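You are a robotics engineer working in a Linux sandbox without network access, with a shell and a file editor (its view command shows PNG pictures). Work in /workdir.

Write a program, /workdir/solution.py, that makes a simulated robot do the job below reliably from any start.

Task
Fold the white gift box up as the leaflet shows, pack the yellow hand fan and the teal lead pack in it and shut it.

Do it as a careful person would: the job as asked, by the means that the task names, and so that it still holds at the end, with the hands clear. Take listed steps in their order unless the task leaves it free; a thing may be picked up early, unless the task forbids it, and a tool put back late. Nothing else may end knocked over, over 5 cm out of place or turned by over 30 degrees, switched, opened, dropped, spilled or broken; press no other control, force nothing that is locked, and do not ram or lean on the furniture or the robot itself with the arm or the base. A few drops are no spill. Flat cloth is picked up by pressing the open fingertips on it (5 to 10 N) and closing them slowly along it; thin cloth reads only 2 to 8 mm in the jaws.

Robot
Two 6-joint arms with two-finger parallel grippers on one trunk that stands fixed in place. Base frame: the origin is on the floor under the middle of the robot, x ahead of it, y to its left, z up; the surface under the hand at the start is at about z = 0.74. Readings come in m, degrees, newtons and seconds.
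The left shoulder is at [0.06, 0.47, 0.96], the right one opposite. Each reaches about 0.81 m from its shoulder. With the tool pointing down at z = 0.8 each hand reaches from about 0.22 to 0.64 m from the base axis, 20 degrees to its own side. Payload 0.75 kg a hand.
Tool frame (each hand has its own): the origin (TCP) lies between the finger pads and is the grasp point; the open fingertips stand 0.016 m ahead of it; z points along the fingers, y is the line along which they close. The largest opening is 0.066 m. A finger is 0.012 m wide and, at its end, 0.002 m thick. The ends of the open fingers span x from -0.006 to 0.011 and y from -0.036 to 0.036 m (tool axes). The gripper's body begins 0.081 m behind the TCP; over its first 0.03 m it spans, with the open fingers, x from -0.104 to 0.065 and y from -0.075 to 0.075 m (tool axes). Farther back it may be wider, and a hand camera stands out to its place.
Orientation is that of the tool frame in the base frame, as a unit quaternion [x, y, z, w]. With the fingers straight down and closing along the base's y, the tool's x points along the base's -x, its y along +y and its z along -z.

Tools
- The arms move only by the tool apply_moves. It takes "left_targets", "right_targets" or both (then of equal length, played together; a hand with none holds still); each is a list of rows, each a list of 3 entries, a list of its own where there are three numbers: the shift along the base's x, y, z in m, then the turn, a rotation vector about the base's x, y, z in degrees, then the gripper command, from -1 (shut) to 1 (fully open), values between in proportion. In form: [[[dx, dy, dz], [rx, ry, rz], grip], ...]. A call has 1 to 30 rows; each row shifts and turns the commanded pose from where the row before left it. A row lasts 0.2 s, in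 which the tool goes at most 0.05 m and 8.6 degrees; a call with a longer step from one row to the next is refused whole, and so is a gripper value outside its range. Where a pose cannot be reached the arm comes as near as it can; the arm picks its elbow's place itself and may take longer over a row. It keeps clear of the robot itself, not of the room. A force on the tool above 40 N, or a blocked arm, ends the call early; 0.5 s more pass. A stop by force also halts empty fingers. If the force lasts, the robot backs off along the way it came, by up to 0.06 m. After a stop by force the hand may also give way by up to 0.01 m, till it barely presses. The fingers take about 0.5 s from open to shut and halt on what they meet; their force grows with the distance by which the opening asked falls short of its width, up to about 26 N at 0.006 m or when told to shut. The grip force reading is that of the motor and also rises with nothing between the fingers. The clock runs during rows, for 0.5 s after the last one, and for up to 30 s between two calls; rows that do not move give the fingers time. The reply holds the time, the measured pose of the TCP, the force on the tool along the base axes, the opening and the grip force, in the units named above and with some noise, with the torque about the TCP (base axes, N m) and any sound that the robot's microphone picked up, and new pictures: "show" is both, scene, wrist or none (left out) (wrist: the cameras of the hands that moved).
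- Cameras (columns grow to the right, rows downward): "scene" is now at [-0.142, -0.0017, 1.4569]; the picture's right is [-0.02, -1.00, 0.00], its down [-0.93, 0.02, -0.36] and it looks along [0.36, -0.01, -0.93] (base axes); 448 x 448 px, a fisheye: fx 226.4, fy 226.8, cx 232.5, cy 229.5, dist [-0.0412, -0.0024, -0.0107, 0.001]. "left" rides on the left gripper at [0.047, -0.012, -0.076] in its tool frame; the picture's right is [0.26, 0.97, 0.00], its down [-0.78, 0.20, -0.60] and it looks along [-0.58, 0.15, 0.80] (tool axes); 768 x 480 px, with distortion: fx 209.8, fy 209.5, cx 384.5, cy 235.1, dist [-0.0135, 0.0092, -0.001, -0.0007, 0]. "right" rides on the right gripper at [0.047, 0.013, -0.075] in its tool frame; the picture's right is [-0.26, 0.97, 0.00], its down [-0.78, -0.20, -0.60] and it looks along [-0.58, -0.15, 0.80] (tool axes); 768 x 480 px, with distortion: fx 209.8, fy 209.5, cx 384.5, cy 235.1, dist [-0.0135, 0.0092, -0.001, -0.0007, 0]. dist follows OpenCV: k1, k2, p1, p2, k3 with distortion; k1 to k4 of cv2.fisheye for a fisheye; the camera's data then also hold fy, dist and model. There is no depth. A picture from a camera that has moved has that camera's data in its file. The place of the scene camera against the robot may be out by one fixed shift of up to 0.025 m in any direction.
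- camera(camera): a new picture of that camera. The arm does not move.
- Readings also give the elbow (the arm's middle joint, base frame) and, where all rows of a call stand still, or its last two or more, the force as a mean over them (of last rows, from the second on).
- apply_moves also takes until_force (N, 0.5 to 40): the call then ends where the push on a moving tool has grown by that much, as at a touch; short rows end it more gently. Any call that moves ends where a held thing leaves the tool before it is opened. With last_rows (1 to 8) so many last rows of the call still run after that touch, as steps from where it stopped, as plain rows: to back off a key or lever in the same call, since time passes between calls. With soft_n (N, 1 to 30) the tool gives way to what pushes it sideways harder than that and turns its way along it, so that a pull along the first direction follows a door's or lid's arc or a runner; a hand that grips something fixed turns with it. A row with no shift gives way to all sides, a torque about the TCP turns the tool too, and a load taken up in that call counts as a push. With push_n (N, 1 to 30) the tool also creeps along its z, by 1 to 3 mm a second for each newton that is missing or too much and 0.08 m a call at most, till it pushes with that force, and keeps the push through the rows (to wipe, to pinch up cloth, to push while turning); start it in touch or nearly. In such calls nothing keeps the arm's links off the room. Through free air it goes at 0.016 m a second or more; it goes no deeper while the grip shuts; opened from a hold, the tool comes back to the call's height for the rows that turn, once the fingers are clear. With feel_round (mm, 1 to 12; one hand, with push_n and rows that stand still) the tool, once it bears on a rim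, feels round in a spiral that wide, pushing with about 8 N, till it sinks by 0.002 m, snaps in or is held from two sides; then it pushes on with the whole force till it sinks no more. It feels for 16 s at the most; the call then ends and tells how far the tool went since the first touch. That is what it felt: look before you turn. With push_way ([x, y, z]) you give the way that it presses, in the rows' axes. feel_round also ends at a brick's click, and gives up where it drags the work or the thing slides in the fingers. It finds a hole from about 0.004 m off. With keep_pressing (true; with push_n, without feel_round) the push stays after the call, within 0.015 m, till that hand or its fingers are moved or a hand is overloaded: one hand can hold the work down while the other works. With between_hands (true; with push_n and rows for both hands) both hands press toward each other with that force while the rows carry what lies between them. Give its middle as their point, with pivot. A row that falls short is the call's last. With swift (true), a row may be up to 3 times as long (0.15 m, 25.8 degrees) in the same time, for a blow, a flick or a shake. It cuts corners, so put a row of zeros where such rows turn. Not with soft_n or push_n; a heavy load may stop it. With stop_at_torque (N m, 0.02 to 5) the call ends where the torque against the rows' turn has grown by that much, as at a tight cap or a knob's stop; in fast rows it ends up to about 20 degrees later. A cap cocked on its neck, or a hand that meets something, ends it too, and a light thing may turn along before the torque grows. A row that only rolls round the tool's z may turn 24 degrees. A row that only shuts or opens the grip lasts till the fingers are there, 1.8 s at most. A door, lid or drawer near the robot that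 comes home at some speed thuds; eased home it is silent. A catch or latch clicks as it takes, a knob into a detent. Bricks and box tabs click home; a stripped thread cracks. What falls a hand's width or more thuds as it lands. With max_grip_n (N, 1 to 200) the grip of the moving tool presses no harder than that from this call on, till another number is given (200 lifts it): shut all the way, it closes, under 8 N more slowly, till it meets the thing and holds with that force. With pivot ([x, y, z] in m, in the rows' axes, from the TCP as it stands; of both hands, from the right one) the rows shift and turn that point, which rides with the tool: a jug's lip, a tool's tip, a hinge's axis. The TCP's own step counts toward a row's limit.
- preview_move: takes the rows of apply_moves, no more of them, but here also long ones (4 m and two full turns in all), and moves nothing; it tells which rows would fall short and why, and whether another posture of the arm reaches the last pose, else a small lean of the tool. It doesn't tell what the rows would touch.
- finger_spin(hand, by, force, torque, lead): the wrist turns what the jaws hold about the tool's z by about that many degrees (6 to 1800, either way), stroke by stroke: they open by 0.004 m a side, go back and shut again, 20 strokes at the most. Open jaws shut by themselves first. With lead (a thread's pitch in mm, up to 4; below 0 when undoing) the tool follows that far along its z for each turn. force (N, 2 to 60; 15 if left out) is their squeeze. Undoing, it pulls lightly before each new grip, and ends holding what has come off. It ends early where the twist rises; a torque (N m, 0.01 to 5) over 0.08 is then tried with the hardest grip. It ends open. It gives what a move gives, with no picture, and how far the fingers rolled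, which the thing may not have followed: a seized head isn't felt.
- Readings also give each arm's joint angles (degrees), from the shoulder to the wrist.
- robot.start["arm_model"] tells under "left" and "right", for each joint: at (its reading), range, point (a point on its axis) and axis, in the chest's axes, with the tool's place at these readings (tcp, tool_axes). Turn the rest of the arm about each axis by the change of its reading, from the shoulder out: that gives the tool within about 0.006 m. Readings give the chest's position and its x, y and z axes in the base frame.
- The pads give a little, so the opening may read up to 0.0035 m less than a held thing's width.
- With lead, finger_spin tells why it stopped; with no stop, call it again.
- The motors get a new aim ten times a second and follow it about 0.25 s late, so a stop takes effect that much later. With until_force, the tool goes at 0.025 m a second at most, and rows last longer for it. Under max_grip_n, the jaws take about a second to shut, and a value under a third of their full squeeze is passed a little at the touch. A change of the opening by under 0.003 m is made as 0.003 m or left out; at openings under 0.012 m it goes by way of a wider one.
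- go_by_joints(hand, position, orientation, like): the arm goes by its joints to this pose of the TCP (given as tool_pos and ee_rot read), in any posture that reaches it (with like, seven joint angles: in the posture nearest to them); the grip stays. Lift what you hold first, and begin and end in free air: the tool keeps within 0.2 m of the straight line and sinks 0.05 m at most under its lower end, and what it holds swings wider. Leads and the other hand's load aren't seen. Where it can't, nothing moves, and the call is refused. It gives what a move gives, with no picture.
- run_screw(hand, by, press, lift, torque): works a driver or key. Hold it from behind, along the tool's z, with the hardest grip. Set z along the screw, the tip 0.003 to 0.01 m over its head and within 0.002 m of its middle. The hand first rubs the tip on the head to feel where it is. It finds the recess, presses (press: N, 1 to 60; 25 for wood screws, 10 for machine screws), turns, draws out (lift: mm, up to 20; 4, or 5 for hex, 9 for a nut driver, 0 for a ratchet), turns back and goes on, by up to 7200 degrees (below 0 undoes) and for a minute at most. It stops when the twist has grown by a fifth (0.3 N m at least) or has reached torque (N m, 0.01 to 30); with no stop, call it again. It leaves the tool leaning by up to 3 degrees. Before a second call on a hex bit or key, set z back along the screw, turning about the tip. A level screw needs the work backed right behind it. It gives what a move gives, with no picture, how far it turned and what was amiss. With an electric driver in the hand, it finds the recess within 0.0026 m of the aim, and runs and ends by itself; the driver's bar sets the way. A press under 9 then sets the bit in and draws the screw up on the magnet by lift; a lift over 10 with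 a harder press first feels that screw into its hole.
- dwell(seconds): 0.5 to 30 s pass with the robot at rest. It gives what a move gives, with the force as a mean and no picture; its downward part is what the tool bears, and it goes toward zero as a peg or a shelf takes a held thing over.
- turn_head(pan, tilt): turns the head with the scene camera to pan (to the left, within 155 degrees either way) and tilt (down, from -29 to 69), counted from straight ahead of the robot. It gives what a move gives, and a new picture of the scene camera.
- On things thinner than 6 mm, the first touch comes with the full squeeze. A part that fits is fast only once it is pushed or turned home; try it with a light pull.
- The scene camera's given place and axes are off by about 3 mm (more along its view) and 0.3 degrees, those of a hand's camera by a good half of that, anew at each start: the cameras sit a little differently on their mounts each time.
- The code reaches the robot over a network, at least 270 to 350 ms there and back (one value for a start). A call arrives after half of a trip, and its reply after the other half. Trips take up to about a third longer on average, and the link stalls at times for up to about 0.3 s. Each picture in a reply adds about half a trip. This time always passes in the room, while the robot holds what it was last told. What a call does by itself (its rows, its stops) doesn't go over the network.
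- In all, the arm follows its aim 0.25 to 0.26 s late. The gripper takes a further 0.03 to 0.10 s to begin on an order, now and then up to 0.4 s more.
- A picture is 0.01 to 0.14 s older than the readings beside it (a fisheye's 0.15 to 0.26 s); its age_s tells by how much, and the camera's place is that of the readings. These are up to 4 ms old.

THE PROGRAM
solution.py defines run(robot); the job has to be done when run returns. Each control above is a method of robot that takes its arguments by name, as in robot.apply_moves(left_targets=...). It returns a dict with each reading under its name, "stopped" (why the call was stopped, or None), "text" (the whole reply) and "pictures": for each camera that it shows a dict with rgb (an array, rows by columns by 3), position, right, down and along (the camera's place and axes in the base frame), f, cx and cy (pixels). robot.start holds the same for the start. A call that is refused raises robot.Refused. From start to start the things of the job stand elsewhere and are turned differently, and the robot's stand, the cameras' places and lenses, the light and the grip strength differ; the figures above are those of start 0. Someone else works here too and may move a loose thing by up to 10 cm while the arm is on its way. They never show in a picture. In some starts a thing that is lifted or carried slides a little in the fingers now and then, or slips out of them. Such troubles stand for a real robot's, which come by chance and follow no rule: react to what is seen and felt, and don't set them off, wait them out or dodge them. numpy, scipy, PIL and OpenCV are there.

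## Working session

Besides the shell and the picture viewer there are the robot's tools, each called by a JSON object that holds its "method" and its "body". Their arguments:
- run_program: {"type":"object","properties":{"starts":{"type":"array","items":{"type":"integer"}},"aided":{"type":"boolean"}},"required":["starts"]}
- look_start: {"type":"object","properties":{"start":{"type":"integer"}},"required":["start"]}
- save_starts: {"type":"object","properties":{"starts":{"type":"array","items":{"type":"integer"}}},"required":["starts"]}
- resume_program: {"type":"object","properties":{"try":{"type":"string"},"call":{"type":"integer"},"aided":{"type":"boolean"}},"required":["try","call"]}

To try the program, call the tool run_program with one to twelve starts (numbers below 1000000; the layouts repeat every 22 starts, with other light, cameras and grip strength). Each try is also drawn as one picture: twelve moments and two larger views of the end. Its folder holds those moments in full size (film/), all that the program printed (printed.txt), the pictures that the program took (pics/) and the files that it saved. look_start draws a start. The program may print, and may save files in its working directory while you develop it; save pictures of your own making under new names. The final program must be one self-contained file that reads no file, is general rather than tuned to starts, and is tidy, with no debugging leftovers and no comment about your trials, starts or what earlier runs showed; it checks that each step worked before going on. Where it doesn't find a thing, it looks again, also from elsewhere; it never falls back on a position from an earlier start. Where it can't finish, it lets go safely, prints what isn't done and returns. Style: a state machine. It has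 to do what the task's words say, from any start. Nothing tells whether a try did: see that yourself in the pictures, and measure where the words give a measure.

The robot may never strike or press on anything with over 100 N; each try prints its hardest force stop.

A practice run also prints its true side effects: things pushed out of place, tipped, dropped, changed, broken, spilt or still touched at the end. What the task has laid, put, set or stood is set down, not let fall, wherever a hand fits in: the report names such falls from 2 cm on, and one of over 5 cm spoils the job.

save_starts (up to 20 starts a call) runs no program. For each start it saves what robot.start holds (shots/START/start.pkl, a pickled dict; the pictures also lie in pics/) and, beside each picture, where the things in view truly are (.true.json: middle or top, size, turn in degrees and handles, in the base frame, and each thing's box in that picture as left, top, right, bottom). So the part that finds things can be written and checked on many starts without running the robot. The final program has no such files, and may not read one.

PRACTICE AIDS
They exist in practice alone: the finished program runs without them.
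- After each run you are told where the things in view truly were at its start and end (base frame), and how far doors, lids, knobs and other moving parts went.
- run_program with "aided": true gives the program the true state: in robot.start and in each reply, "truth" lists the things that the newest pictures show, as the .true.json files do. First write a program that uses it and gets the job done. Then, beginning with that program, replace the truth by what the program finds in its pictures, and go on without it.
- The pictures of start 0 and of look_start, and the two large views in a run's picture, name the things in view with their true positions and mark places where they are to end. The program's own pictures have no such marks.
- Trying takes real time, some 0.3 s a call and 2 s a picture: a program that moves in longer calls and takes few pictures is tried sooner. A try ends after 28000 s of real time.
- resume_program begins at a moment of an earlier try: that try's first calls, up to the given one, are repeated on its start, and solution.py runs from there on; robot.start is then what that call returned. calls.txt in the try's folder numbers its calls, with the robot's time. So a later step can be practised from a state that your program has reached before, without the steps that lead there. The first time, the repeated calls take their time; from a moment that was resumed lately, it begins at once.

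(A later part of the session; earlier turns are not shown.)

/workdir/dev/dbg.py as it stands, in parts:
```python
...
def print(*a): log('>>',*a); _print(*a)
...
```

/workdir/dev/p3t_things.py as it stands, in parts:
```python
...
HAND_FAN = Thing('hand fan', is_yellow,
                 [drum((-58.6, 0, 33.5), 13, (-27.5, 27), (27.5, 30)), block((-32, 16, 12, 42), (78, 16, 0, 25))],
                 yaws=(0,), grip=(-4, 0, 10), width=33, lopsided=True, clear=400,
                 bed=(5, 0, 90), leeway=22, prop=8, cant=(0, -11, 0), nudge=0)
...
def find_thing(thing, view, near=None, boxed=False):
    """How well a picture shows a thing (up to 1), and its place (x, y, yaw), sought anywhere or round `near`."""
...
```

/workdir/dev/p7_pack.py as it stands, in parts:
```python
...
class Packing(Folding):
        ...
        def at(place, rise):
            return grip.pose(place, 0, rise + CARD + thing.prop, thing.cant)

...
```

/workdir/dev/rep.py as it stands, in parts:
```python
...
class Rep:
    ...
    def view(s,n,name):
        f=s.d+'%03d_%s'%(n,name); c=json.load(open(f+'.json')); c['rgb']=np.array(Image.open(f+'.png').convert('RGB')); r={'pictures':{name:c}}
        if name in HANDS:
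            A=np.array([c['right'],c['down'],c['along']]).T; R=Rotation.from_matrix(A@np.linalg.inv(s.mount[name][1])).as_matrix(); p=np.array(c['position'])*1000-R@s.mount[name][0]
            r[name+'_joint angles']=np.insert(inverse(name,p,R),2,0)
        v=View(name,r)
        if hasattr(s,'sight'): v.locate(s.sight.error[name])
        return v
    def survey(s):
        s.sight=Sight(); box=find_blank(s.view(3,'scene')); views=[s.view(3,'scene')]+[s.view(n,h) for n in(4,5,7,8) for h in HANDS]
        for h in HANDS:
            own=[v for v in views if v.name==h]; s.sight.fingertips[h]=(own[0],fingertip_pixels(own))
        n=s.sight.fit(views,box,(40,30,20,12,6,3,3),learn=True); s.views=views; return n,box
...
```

```bash
cd /workdir; ls runs/101_start252/pics | grep png | wc -l; ls runs/101_start252/pics | grep png | sed -n '60,110p' | tr '\n' ' '; echo; cat dev/rep.py | head -50; cat dev/r2.py | head -30
```

```text
99
356_right.png 360_left.png 364_right.png 367_right.png 371_left.png 377_right.png 379_right.png 386_scene.png 387_left.png 388_right.png 390_left.png 393_right.png 396_right.png 399_left.png 404_right.png 406_right.png 409_left.png 412_right.png 418_scene.png 419_left.png 420_right.png 422_right.png 425_left.png 429_right.png 432_right.png 435_left.png 440_right.png 443_right.png 446_left.png 452_scene.png 453_left.png 454_right.png 457_right.png 459_right.png 463_left.png 467_right.png 470_right.png 474_left.png 477_right.png 479_right.png 
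"""replay helpers for tidy (unlogged) runs: views from the saved pictures"""
import sys,glob,json,pickle,os
src=''.join(open(f).read()+'\n' for f in sorted(glob.glob('/workdir/dev/p[1-9]*_*.py')))
exec(src)
from PIL import Image
np.set_printoptions(precision=1,suppress=True,linewidth=200)
class Rep:
    def __init__(s,run,start):
        s.d=f'/workdir/runs/{run}_start{start}/pics/'; s.start=pickle.load(open(f'/workdir/shots/{start}/start.pkl','rb')); s.mount={}
        for h in HANDS:
            p=np.array(s.start[h+'_tool_pos'])*1000; R=Rotation.from_quat(s.start[h+'_ee_rot']).as_matrix(); c=s.start['pictures'][h]
            s.mount[h]=((np.array(c['position'])*1000-p)@R,R.T@np.array([c['right'],c['down'],c['along']]).T)
    def view(s,n,name):
        f=s.d+'%03d_%s'%(n,name); c=json.load(open(f+'.json')); c['rgb']=np.array(Image.open(f+'.png').convert('RGB')); r={'pictures':{name:c}}
        if name in HANDS:
            A=np.array([c['right'],c['down'],c['along']]).T; R=Rotation.from_matrix(A@np.linalg.inv(s.mount[name][1])).as_matrix(); p=np.array(c['position'])*1000-R@s.mount[name][0]
            r[name+'_joint angles']=np.insert(inverse(name,p,R),2,0)
        v=View(name,r)
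        if hasattr(s,'sight'): v.locate(s.sight.error[name])
        return v
    def survey(s):
        s.sight=Sight(); box=find_blank(s.view(3,'scene')); views=[s.view(3,'scene')]+[s.view(n,h) for n in(4,5,7,8) for h in HANDS]
        for h in HANDS:
            own=[v for v in views if v.name==h]; s.sight.fingertips[h]=(own[0],fingertip_pixels(own))
        n=s.sight.fit(views,box,(40,30,20,12,6,3,3),learn=True); s.views=views; return n,box
def draw(v,box,label=''):
    im=(255*(np.asarray(v.lens['rgb'])/255)**.75).astype(np.uint8); k=2; im=cv2.resize(im,None,fx=k,fy=k,interpolation=cv2.INTER_CUBIC)
    if box is not None:
        for p in model_edges(v,box.frames())[2]: cv2.circle(im,tuple(np.round((p+.5)*k-.5).astype(int)),2,(255,0,0),-1)
    im=cv2.resize(im[70*k:270*k,72*k:392*k],(640,400)) if v.name=='scene' else cv2.resize(im[::-1,::-1],(640,400),interpolation=cv2.INTER_AREA)
    im=im.copy(); cv2.putText(im,label,(3,14),0,.5,(255,255,0)); return im
def show(ims,c=2):
    while len(ims)%c: ims.append(ims[0]*0)
    Image.fromarray(np.vstack([np.hstack(ims[i:i+c]) for i in range(0,len(ims),c)])).save('/workdir/v.png')
exec(open('/workdir/dev/rep.py').read())
r=Rep('094',207); n,box=r.survey()
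class H(Hands):
    def __init__(s): s.sight=r.sight; s.latched=set()
    def view(s,c): return r.view(s.ns[c],c)
h=H(); ims=[]
def short(n): return n if ' ' not in n else ''.join(w[0] for w in n.split())
def insp(ns,folds=(),trust=250):
    h.ns=ns; h.inspect(list(ns),folds,trust); b=h.box
    print(ns,b.place,' '.join('%s=%.0f'%(short(f),a) for f,a in b.folds.items() if abs(a)>5))
    for c in ns:
        if c!='scene': ims.append(draw(h.view(c),b,str(ns[c])))
h.box=h.plan=Box([398,0,0]).but({'back':82,'lid':-79,'left wing':88,'right wing':88,**ears_of('back',-25)})
insp({'left':157,'right':158},['back','lid'])
insp({'right':163})
h.plan=h.box.but({'front':88,**ears_of('front',-32)})
insp({'left':202,'right':203},['front'])
insp({'scene':213,'left':214,'right':215},[],0)
insp({'left':223,'right':224})
insp({'scene':235,'left':236,'right':237},[],0)
insp({'scene':246,'left':247,'right':248},[],0)
show(ims[3:11])
```

{"method": "save_starts", "body": {"starts": [252]}}

```text
shots/252: start.pkl, pics/000_scene.true.json, pics/000_right.true.json, pics/000_left.true.json
```

```bash
cd /workdir; ls runs/101_start252/pics | grep png | sed -n '36,60p' | tr '\n' ' '; cat > dev/r4.py <<'P'
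exec(open('/workdir/dev/rep.py').read())
r=Rep('101',252); n,box=r.survey(); print(n,box.place)
fs=sorted(os.path.basename(f)[:-4] for f in glob.glob(r.d+'*.png'))
for f in fs:
    k,c=f.split('_'); k=int(k)
    if c=='scene' or not 290<k<385: continue
    v=r.view(k,c); q,p=find_thing(HAND_FAN,v,np.array([385,5,0.]),True)
    print(f,v.at.round(),'%.2f'%q,p)
P
python3 dev/r4.py
```

```text
196_right.png 199_left.png 221_right.png 245_left.png 246_right.png 249_right.png 295_left.png 296_right.png 299_right.png 301_right.png 303_right.png 304_left.png 320_left.png 321_right.png 323_left.png 327_left.png 329_left.png 331_left.png 332_right.png 336_left.png 347_left.png 348_right.png 350_left.png 353_right.png 356_right.png 1734 [322.3   1.8 -30.2]
295_left [ 350.  203. 1030.] 0.00 None
296_right [ 352. -197. 1030.] 0.00 None
299_right [ 362. -365.  891.] 0.00 None
301_right [ 363. -365.  875.] 0.00 None
303_right [ 362. -365.  829.] 0.00 None
304_left [ 349.  204. 1031.] 0.00 None
320_left [ 348.  205. 1027.] 0.00 None
321_right [ 350. -197. 1032.] 0.00 None
323_left [ 370.  151. 1020.] 0.00 None
327_left [363. 443. 895.] 0.00 None
329_left [362. 443. 876.] 0.00 None
331_left [359. 443. 833.] 0.00 None
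332_right [ 349. -199. 1034.] 0.00 None
336_left [369. 305. 953.] 0.05 [387.2 211.7 103. ]
347_left [ 349.  202. 1028.] 0.48 [392.4 -17.4  91.4]
348_right [ 351. -199. 1027.] 0.79 [392.    5.2  90.4]
350_left [ 369.  150. 1020.] 0.82 [390.  -13.5  90.2]
353_right [378. -47. 909.] 0.87 [388.4  -5.   89.6]
356_right [401.  48. 888.] 0.77 [389.6  11.3  92.9]
360_left [374.  65. 893.] 0.85 [388.3 -11.8  90.6]
364_right [379. -42. 916.] 0.85 [389.1  -4.5  89.8]
367_right [401.  49. 890.] 0.76 [389.9  12.6  92.9]
371_left [373.  69. 892.] 0.84 [388.2 -11.8  90.4]
377_right [376. -45. 908.] 0.86 [388.2  -4.7  89.1]
379_right [401.  48. 893.] 0.85 [389.7  11.2  93.1]
```

```bash
cd /workdir; ls; wc -l dev/p*_*.py solution.py; cmp solution.py sol_101.py && echo same
```

```text
__pycache__
all_left.png
all_scene.png
dev
dev_bak_065
dev_bak_072
dev_bak_075
dev_bak_079
dev_bak_080
dev_bak_084
dev_bak_085
dev_bak_087
dev_bak_090
dev_bak_091
dev_bak_092
dev_bak_093
dev_bak_097
dev_bak_101
geo.py
mk
mr
pics
runs
shots
sol_082.py
sol_094.py
sol_101.py
solution.py
start0
tab.py
v.png
   125 dev/p1_arm.py
   119 dev/p2_box.py
   286 dev/p3_see.py
   120 dev/p3t_things.py
   197 dev/p4_move.py
   179 dev/p5_hands.py
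   321 dev/p6_job.py
   235 dev/p7_pack.py
   202 dev/p8_lid.py
   100 dev/p9_run.py
  1886 solution.py
  3770 total
same
```

```bash
cd /workdir; cat dev/p7_pack.py
```

```text
# ---------------------------------------------------------------- packing

GRIPPER_CORNERS = np.array([(x, s * y, -z) for s in (1, -1) for x, y, z in (
    (-104, 22, 104), (65, 22, 88), (-33, 75, 94), (28, 75, 94), (-32, 56, 66), (32, 56, 66))])
LOW, HIGH = 18, 102     # how high a thing is carried over the table, and over the box's walls


def strain(hand, pose):
    """How ill a pose suits the arm: a wrist straight or near its stop, a stretched elbow, a hand near the trunk."""
    q = pose.joints(hand)
    if q is None:
        return 1000
    corners = pose.tip + GRIPPER_CORNERS @ pose.axes.T
    room = np.hypot(np.maximum(corners[:, 0] - TRUNK_X, 0), np.maximum(corners[:, 2] - TRUNK_Z, 0)).min()
    return abs(q[5]) / 10 + 5 * np.maximum([2 * (abs(q[5]) - 160), 45 - q[2], 18 - q[4], 2 * (32 - room)], 0).sum()


class Grip:
    """A hand's way to hold a thing that lies at `place`: which way round (1 or -1), and leaning how far outward."""

    def __init__(self, hand, thing, place, flip, away):
        self.hand, self.thing, self.place, self.away = hand, thing, place, away
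        self.axes = to_matrix(rot_z(-place[2]) @ Y * away) @ tool_axes(lean(0, -10), Y * flip)
        self.tip = thing.grip + 25 * abs(self.axes[2, 1]) * UP

    def pose(self, place, gap=0, rise=0, cant=(0, 0, 0)):
        R = rot_z(place[2])
        return Pose([place[0], place[1], TABLE + rise] + R @ self.tip, R @ to_matrix(cant) @ self.axes, gap)


def best_grip(thing, place, goals, cant):
    """Of the ways to hold a thing and the goals to set it down at, those that suit the arm best."""
    def awkwardness(way):
        grip, goal = way
        return 3 * grip.away + strain(hand, grip.pose(grip.place)) + strain(hand, grip.pose(goal, cant=cant))

    hand = 'left' if place[1] > 0 else 'right'
    grips = [Grip(hand, thing, place + [0, 0, turn], flip, away)
             for turn in thing.yaws for flip in (1, -1) for away in (0, 12, 22)]
    return min(((grip, goal) for grip in grips for goal in goals), key=awkwardness)


class Packing(Folding):

    def __init__(self, robot):
        super().__init__(robot)
        self.places = {}    # where each thing was last seen or put
        self.load = None    # the grip on the thing that is carried

    def seek(self, thing):
        """Where a thing lies, as the cameras see it from one place or another."""
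        for x, y, spin in ((330, 380, 0), (380, 160, 0), (460, 480, 45), (330, 300, 90)):
            self.travel({hand: lookout(hand, x, y * s, 230, spin) for hand, s in SIDE.items()})
            quality, place = max((find_thing(thing, self.view(camera)) for camera in CAMERAS), key=lambda find: find[0])
            if quality > 0.45:
                return place
        raise Trouble(f'the {thing.name} is nowhere to be seen')

    def locate(self, thing):
        if thing not in self.places:
            self.places[thing] = self.seek(thing)
        return self.places[thing]

    def lies_still(self, grip, slack):
        """Has the hand's camera find the thing, and tells whether it lies where the grip expects it."""
        thing = grip.thing
        quality, seen = find_thing(thing, self.view(grip.hand), grip.place, self.inside(grip.place))
        if quality < 0.25:
            self.places.pop(thing, None)
            return False
        turn = thing.turn(grip.place, seen)
        shift = np.linalg.norm(seen[:2] - grip.place[:2])
        self.places[thing] = grip.place = np.array([*seen[:2], grip.place[2] + turn])
        return shift < slack and abs(turn) < slack

    def take(self, thing, goals, cant=(0, 0, 0)):
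        """Picks a thing up so that it can be set down at one of the goals. Gives the grip and that goal."""
        for _ in range(8):
            grip, goal = best_grip(thing, self.locate(thing), goals, cant)
            hand, above = grip.hand, grip.pose(grip.place, OPEN, 62)
            if self.goal[OTHER[hand]].shift_to(above) < 120:
                self.go_aside(OTHER[hand])
            if self.goal[hand].shift_to(above) > 45 or self.goal[hand].turn_to(above) > 25:
                self.travel({hand: above})
            else:
                self.move({hand: above}, rest=2)
            if not self.lies_still(grip, 7):
                continue
            self.move({hand: grip.pose(grip.place, OPEN, 45)})
            self.settle(hand)
            if not self.lies_still(grip, 6):
                continue
            room = 16 if self.inside(grip.place) else 26
            self.move({hand: [grip.pose(grip.place, gap) for gap in (thing.width + room, 0)]}, step=12, rest=4)
            if self.holds(grip):
                self.load = grip
                del self.places[thing]
                return grip, goal
            self.move({hand: [grip.pose(grip.place, OPEN, rise) for rise in (0, 0, 62)]}, step=15)
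        raise Trouble(f'the {thing.name} could not be picked up')

    def holds(self, grip):
        return abs(self.gap(grip.hand) / grip.thing.width - 1) < 0.19

    def bear(self, grip, path, **options):
        """Moves a held thing, and makes sure that it is still in the jaws."""
        self.move({grip.hand: path}, **options)
        if not self.holds(grip):
            raise Trouble(f'the {grip.thing.name} has slipped out of the jaws')

    def silhouette(self, grip):
        """The largest patch of a held thing's colour that the hand's camera sees."""
        view = self.view(grip.hand)
        coloured = grip.thing.colour(view.rgb / view.mat, True).astype(np.uint8)
        _, labels = cv2.connectedComponents(cv2.morphologyEx(coloured, cv2.MORPH_CLOSE, np.ones((15, 15))))
        return labels == 1 + np.bincount(labels.ravel(), minlength=2)[1:].argmax()

    def has_swung(self, grip, at_first):
        now = self.silhouette(grip)
        return (at_first & now).sum() < 0.5 * (at_first | now).sum()

    def fetch(self, grip, goal, rise=LOW):
        """Carries a thing level over the table, turning it the way that the wrist can go."""
        hand, place = grip.hand, grip.place
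        before, after = (within_reach(hand, grip.pose(at)).joints(hand) for at in (place, goal))
        if before is None or after is None:
            raise Trouble('a pose is out of reach')
        turn, turned = wrap(goal[2] - place[2]), SIDE[hand] * (after - before) @ [-1, 0, 0, 0, 0, 1]
        end = [*goal[:2], place[2] + turn + 360 * round((turned - turn) / 360)]
        self.bear(grip, within_reach(hand, grip.pose(place, 0, rise)), step=8)
        stages = np.linspace(place, end, 7)[1:]
        self.bear(grip, [within_reach(hand, grip.pose(stage, 0, rise)) for stage in stages], step=25)

    def lower(self, grip, pose):
        """Lowers a thing till it is borne, which is short of the pose if it has slid. Gives the pose reached."""
        for rise in (11, 5, 0):
            self.bear(grip, pose.but(rise * UP), step=5, rest=1)
            early = self.pose(grip.hand).tip[2] - self.goal[grip.hand].tip[2]
            if early > 2.5:
                return pose.but((rise + early) * UP)
        return pose

    def release(self, grip, pose):
        """Opens the jaws a little, and draws them back along the fingers and up."""
        pose = pose.but(gap=self.gap(grip.hand) + 10)
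        self.move({grip.hand: pose}, rest=2)
        self.load = None
        back = pose.but(-35 * pose.axes[:, 2])
        self.move({grip.hand: [back, within_reach(grip.hand, back.but(65 * UP))]}, step=15, rest=1)

    def put_down(self, grip, place):
        self.settle(grip.hand)
        self.release(grip, self.lower(grip, grip.pose(place, 0, 1)))
        self.places[grip.thing] = place

    def trail_down(self, grip, place):
        """Puts a dangling thing down by trailing its heavy end along the table, which swings it level."""
        start = place - 80 * rot_z(place[2]) @ X
        self.bear(grip, [grip.pose(start, 0, HIGH), grip.pose(start, 0, 80), grip.pose(place, 0, LOW)], step=12)
        self.put_down(grip, place)

    def in_the_way(self, thing):
        """Whether a thing lies where the hands will work, or where the blank passes on its way to the middle."""
        place = self.locate(thing)
        points = np.vstack(thing.solids(place))
        swept = any((np.abs(box.local(points)[:, :2]) < [80, 295]).all(1).any()
                    for box in self.box.on_the_way(MIDDLE, 6))
        return swept or np.abs(points[:, 1]).min() < thing.clear or place[0] < TRUNK_X + 130

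    def clear_table(self):
        for thing in filter(self.in_the_way, THINGS):
            y = np.sign(self.places[thing][1]) * (thing.clear + 55)
            grip, goal = self.take(thing, [np.array([420, y, yaw]) for yaw in (0, 180)])
            self.fetch(grip, goal)
            self.put_down(grip, goal)

    def in_box(self, x, y, yaw):
        return np.array([*self.box.point(x, y, 0)[:2], self.box.place[2] + yaw])

    def inside(self, place, margin=0):
        return (np.abs(self.box.local([*place[:2], TABLE])[:2]) < np.add([HALF_W, HALF_L], margin)).all()

    def seen_inside(self, thing):
        """Looks down into the box, and tells whether the thing is there."""
        x, y, yaw = self.box.place
        self.travel({'left': within_reach('left', lookout('left', x, y + 100, 190, 90 - yaw))})
        quality, place = find_thing(thing, self.view('left'), self.box.place, boxed=True)
        self.go_aside('left')
        if quality > 0.3 and self.inside(place):
            self.places[thing] = place
        return thing in self.places

    def bedded(self, thing):
        """Whether the thing lies about where it belongs in the box, and clear of the flap's way."""
        bed, place = self.in_box(*thing.bed), self.places[thing]
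        room = self.box.local(np.vstack(thing.solids(place)))[:, 0].min() + HALF_W
        return np.linalg.norm(place[:2] - bed[:2]) < thing.leeway and abs(thing.turn(bed, place)) < 25 and room > 2

    def lay(self, thing):
        """Takes a thing from wherever it lies, and sets it down on its bed in the box."""
        grip, _ = self.take(thing, [self.in_box(*thing.bed)], thing.cant)
        hand, at_first = grip.hand, self.silhouette(grip)
        self.inspect([OTHER[hand]])
        bed, beside = self.in_box(*thing.bed), self.in_box(0, 260 * SIDE[hand], thing.bed[2])

        def at(place, rise):
            return grip.pose(place, 0, rise + CARD + thing.prop, thing.cant)

        if self.inside(grip.place, (400, 90)):
            self.fetch(grip, bed, HIGH)
        else:
            self.fetch(grip, beside)
            self.bear(grip, at(beside, HIGH), step=35, rest=2)
            if thing.lopsided and self.has_swung(grip, at_first):
                self.trail_down(grip, beside)
                raise Trouble(f'the {thing.name} has swung down in the jaws')
        self.bear(grip, within_reach(hand, at(bed, HIGH)), step=35)
        self.settle(hand)
        self.bear(grip, [at(bed, 40), at(bed, 18)], step=12, rest=1)
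        pose = self.lower(grip, at(bed, 0))
        if thing.nudge:
            pose = pose.but(self.box.axes @ X * thing.nudge)
            self.bear(grip, pose, step=4, rest=2)
        self.release(grip, pose)
        self.confirm()

    def pack(self, thing):
        """Lays a thing in the box, a second time if it lies badly. One that has slipped onto its bed is left there."""
        for _ in range(2):
            if thing not in self.places and self.seen_inside(thing) and self.bedded(thing):
                return
            self.lay(thing)
        if not self.seen_inside(thing):
            raise Trouble(f'the {thing.name} is not in the box')
```

```bash
cd /workdir; cat dev/p3t_things.py; cat dev/r4.py; cat dev/rep.py
```

```text
# ---------------------------------------------------------------- the things to pack
# A thing's frame: origin on the table under its middle, x along it (the fan's toward the end of its handle).

def is_yellow(c, boxed):
    """Colours here are relative to the mat's. In the shade of the box they are dimmer."""
    return (c[..., 0] > 1.7 * c[..., 1]) & (c[..., 2] < 0.88 * c[..., 1]) & (c[..., 1] > (0.4 if boxed else 0.55))


def is_teal(c, boxed):
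    red, blue = c[..., 0] / (c[..., 1] + 0.01) - 1, c[..., 2] / (c[..., 1] + 0.01) - 1
    least_red, least_green = (-0.15, 0.4) if boxed else (0.05, 0.9)
    return (blue > 0.14) & (blue < 0.45) & (blue > 0.5 * red) & (red > least_red) & (c[..., 1] > least_green)


def block(*ends):
    """Corners of a block from its ends, each as x, half width, bottom and top."""
    return np.array([(x, y, z) for x, half, *heights in ends for y in (-half, half) for z in heights], float)


def drum(centre, tilt, *rings):
    """Points round a drum from its rings, each as height along the axis and radius."""
    a = np.arange(0, 360, 20)
    return np.vstack([np.c_[r * cos(a), r * sin(a), np.full(len(a), h)] for h, r in rings]) @ rot_y(tilt).T + centre


@dataclass(eq=False)
class Thing:
    name: str
    colour: Callable
    parts: list     # convex solids
    yaws: tuple     # turns after which it looks the same
    grip: tuple     # where the fingertips go
    width: float    # across the jaws
    lopsided: bool  # whether its weight can swing it down between them
    clear: float    # how far from the middle of the table it is out of the way
    bed: tuple      # its place in the box: x, y, yaw
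    leeway: float   # how far from that it may lie
    prop: float     # how high over the floor it is let go
    cant: tuple     # how it is tipped then
    nudge: float    # how far it is pushed toward the back wall, to leave room for the flap

    def solids(self, place, boxed=False):
        origin = [place[0], place[1], TABLE + boxed * (CARD + self.prop)]
        return [part @ rot_z(place[2]).T + origin for part in self.parts]

    def turn(self, start, end):
        """The least turn that makes the thing at one place look as it does at the other."""
        return wrap((end[2] - start[2]) * len(self.yaws)) / len(self.yaws)


# The pack lies across the box, and the handle of the head-heavy fan rests on it.
LEAD_PACK = Thing('lead pack', is_teal, [block((-45, 12, 0, 22), (45, 12, 0, 22))],
                  yaws=(0, 180), grip=(0, 0, 7), width=23, lopsided=False, clear=320,
                  bed=(1, 56, 180), leeway=33, prop=3, cant=(-14, 0, 0), nudge=10)
HAND_FAN = Thing('hand fan', is_yellow,
                 [drum((-58.6, 0, 33.5), 13, (-27.5, 27), (27.5, 30)), block((-32, 16, 12, 42), (78, 16, 0, 25))],
                 yaws=(0,), grip=(-4, 0, 10), width=33, lopsided=True, clear=400,
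                 bed=(5, 0, 90), leeway=22, prop=8, cant=(0, -11, 0), nudge=0)
THINGS = (LEAD_PACK, HAND_FAN)
TABLE_XS, TABLE_YS = np.arange(170, 660, 3.0), np.arange(-660, 660, 3.0)


def outline_sum(solids, view, evidence):
    """The sum of the evidence within the outline of the solids, and the outline's area, in pixels."""
    hulls = [view.pixels(solid) for solid in solids]
    corner = np.floor(np.vstack(hulls).min(0)) - 1
    size = np.clip(np.ceil(np.vstack(hulls).max(0)) + 2 - corner, 1, 600).astype(int)
    zoom = int(np.clip(240 // size.max(), 1, 6))
    mask = np.zeros(size[::-1] * zoom, np.uint8)
    for hull in hulls:
        points = np.clip(((hull - corner + 0.5) * zoom - 0.5) * 16, -20000, 20000).astype(np.int32)
        cv2.fillConvexPoly(mask, cv2.convexHull(points), 1, shift=4)
    mask = cv2.resize(mask.astype(np.float32), tuple(size), interpolation=cv2.INTER_AREA)
    window = cv2.warpAffine(evidence, np.c_[np.eye(2), -corner], tuple(size), flags=cv2.INTER_NEAREST)
    return float((mask * window).sum()), float(mask.sum())


def climb(score, place):
    """Shifts and turns a place, in ever smaller steps, for as long as its score grows."""
    best = score(place)
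    for size in (12, 6, 3, 1.5, 0.7):
        for _ in range(10):
            swings = [[-sin(place[2]), cos(place[2]), turn] for turn in (1, -1)]
            steps = np.vstack([rot_z(place[2]).T * [1, 1, 0.8], swings]) * size
            tries = place + np.vstack([steps, -steps])
            scores = list(map(score, tries))
            if max(scores) <= best:
                break
            best, place = max(scores), tries[int(np.argmax(scores))]
    return place


def find_thing(thing, view, near=None, boxed=False):
    """How well a picture shows a thing (up to 1), and its place (x, y, yaw), sought anywhere or round `near`."""
    coloured = thing.colour(view.rgb / view.mat, boxed).astype(np.float32)
    evidence = np.where(coloured, 1, -1.0 * is_mat(view.rgb)).astype(np.float32)
    x, y = np.meshgrid(TABLE_XS, TABLE_YS, indexing='ij')
    pixels = np.clip(view.pixels(np.stack([x, y, np.full_like(x, TABLE + 20)], -1)), -50, 2000).astype(np.float32)
    blob = cv2.remap(coloured, pixels[..., 0], pixels[..., 1], cv2.INTER_NEAREST) > 0
    if near is not None:
        blob &= np.hypot(x - near[0], y - near[1]) < 240
    _, labels = cv2.connectedComponents(cv2.dilate(blob.astype(np.uint8), np.ones((5, 5))))
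    sizes = np.bincount(labels[blob], minlength=1)
    if sizes.max() < 40:
        return 0, None

    def score(place):
        return outline_sum(thing.solids(place, boxed), view, evidence)[0]

    middle = np.c_[x[blob], y[blob]][labels[blob] == sizes.argmax()].mean(0)
    starts = sorted((np.array([*middle, yaw]) for yaw in range(0, 360 // len(thing.yaws), 20)), key=score)
    place = max((climb(score, start) for start in starts[-5:]), key=score)
    if place[0] > TABLE_XS[-1]:
        return 0, None
    solids = thing.solids(place, boxed)
    within, area = outline_sum(solids, view, coloured)
    spilt = outline_sum([1.5 * solid - 0.5 * solid.mean(0) for solid in solids], view, coloured)[0] - within
    return (score(place) - spilt) / (area + 1), place

exec(open('/workdir/dev/rep.py').read())
r=Rep('101',252); n,box=r.survey(); print(n,box.place)
fs=sorted(os.path.basename(f)[:-4] for f in glob.glob(r.d+'*.png'))
for f in fs:
    k,c=f.split('_'); k=int(k)
    if c=='scene' or not 290<k<385: continue
    v=r.view(k,c); q,p=find_thing(HAND_FAN,v,np.array([385,5,0.]),True)
    print(f,v.at.round(),'%.2f'%q,p)
"""replay helpers for tidy (unlogged) runs: views from the saved pictures"""
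import sys,glob,json,pickle,os
src=''.join(open(f).read()+'\n' for f in sorted(glob.glob('/workdir/dev/p[1-9]*_*.py')))
exec(src)
from PIL import Image
np.set_printoptions(precision=1,suppress=True,linewidth=200)
class Rep:
    def __init__(s,run,start):
        s.d=f'/workdir/runs/{run}_start{start}/pics/'; s.start=pickle.load(open(f'/workdir/shots/{start}/start.pkl','rb')); s.mount={}
        for h in HANDS:
            p=np.array(s.start[h+'_tool_pos'])*1000; R=Rotation.from_quat(s.start[h+'_ee_rot']).as_matrix(); c=s.start['pictures'][h]
            s.mount[h]=((np.array(c['position'])*1000-p)@R,R.T@np.array([c['right'],c['down'],c['along']]).T)
    def view(s,n,name):
        f=s.d+'%03d_%s'%(n,name); c=json.load(open(f+'.json')); c['rgb']=np.array(Image.open(f+'.png').convert('RGB')); r={'pictures':{name:c}}
        if name in HANDS:
            A=np.array([c['right'],c['down'],c['along']]).T; R=Rotation.from_matrix(A@np.linalg.inv(s.mount[name][1])).as_matrix(); p=np.array(c['position'])*1000-R@s.mount[name][0]
            r[name+'_joint angles']=np.insert(inverse(name,p,R),2,0)
        v=View(name,r)
        if hasattr(s,'sight'): v.locate(s.sight.error[name])
        return v
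    def survey(s):
        s.sight=Sight(); box=find_blank(s.view(3,'scene')); views=[s.view(3,'scene')]+[s.view(n,h) for n in(4,5,7,8) for h in HANDS]
        for h in HANDS:
            own=[v for v in views if v.name==h]; s.sight.fingertips[h]=(own[0],fingertip_pixels(own))
        n=s.sight.fit(views,box,(40,30,20,12,6,3,3),learn=True); s.views=views; return n,box
def draw(v,box,label=''):
    im=(255*(np.asarray(v.lens['rgb'])/255)**.75).astype(np.uint8); k=2; im=cv2.resize(im,None,fx=k,fy=k,interpolation=cv2.INTER_CUBIC)
    if box is not None:
        for p in model_edges(v,box.frames())[2]: cv2.circle(im,tuple(np.round((p+.5)*k-.5).astype(int)),2,(255,0,0),-1)
    im=cv2.resize(im[70*k:270*k,72*k:392*k],(640,400)) if v.name=='scene' else cv2.resize(im[::-1,::-1],(640,400),interpolation=cv2.INTER_AREA)
    im=im.copy(); cv2.putText(im,label,(3,14),0,.5,(255,255,0)); return im
def show(ims,c=2):
    while len(ims)%c: ims.append(ims[0]*0)
    Image.fromarray(np.vstack([np.hstack(ims[i:i+c]) for i in range(0,len(ims),c)])).save('/workdir/v.png')
```

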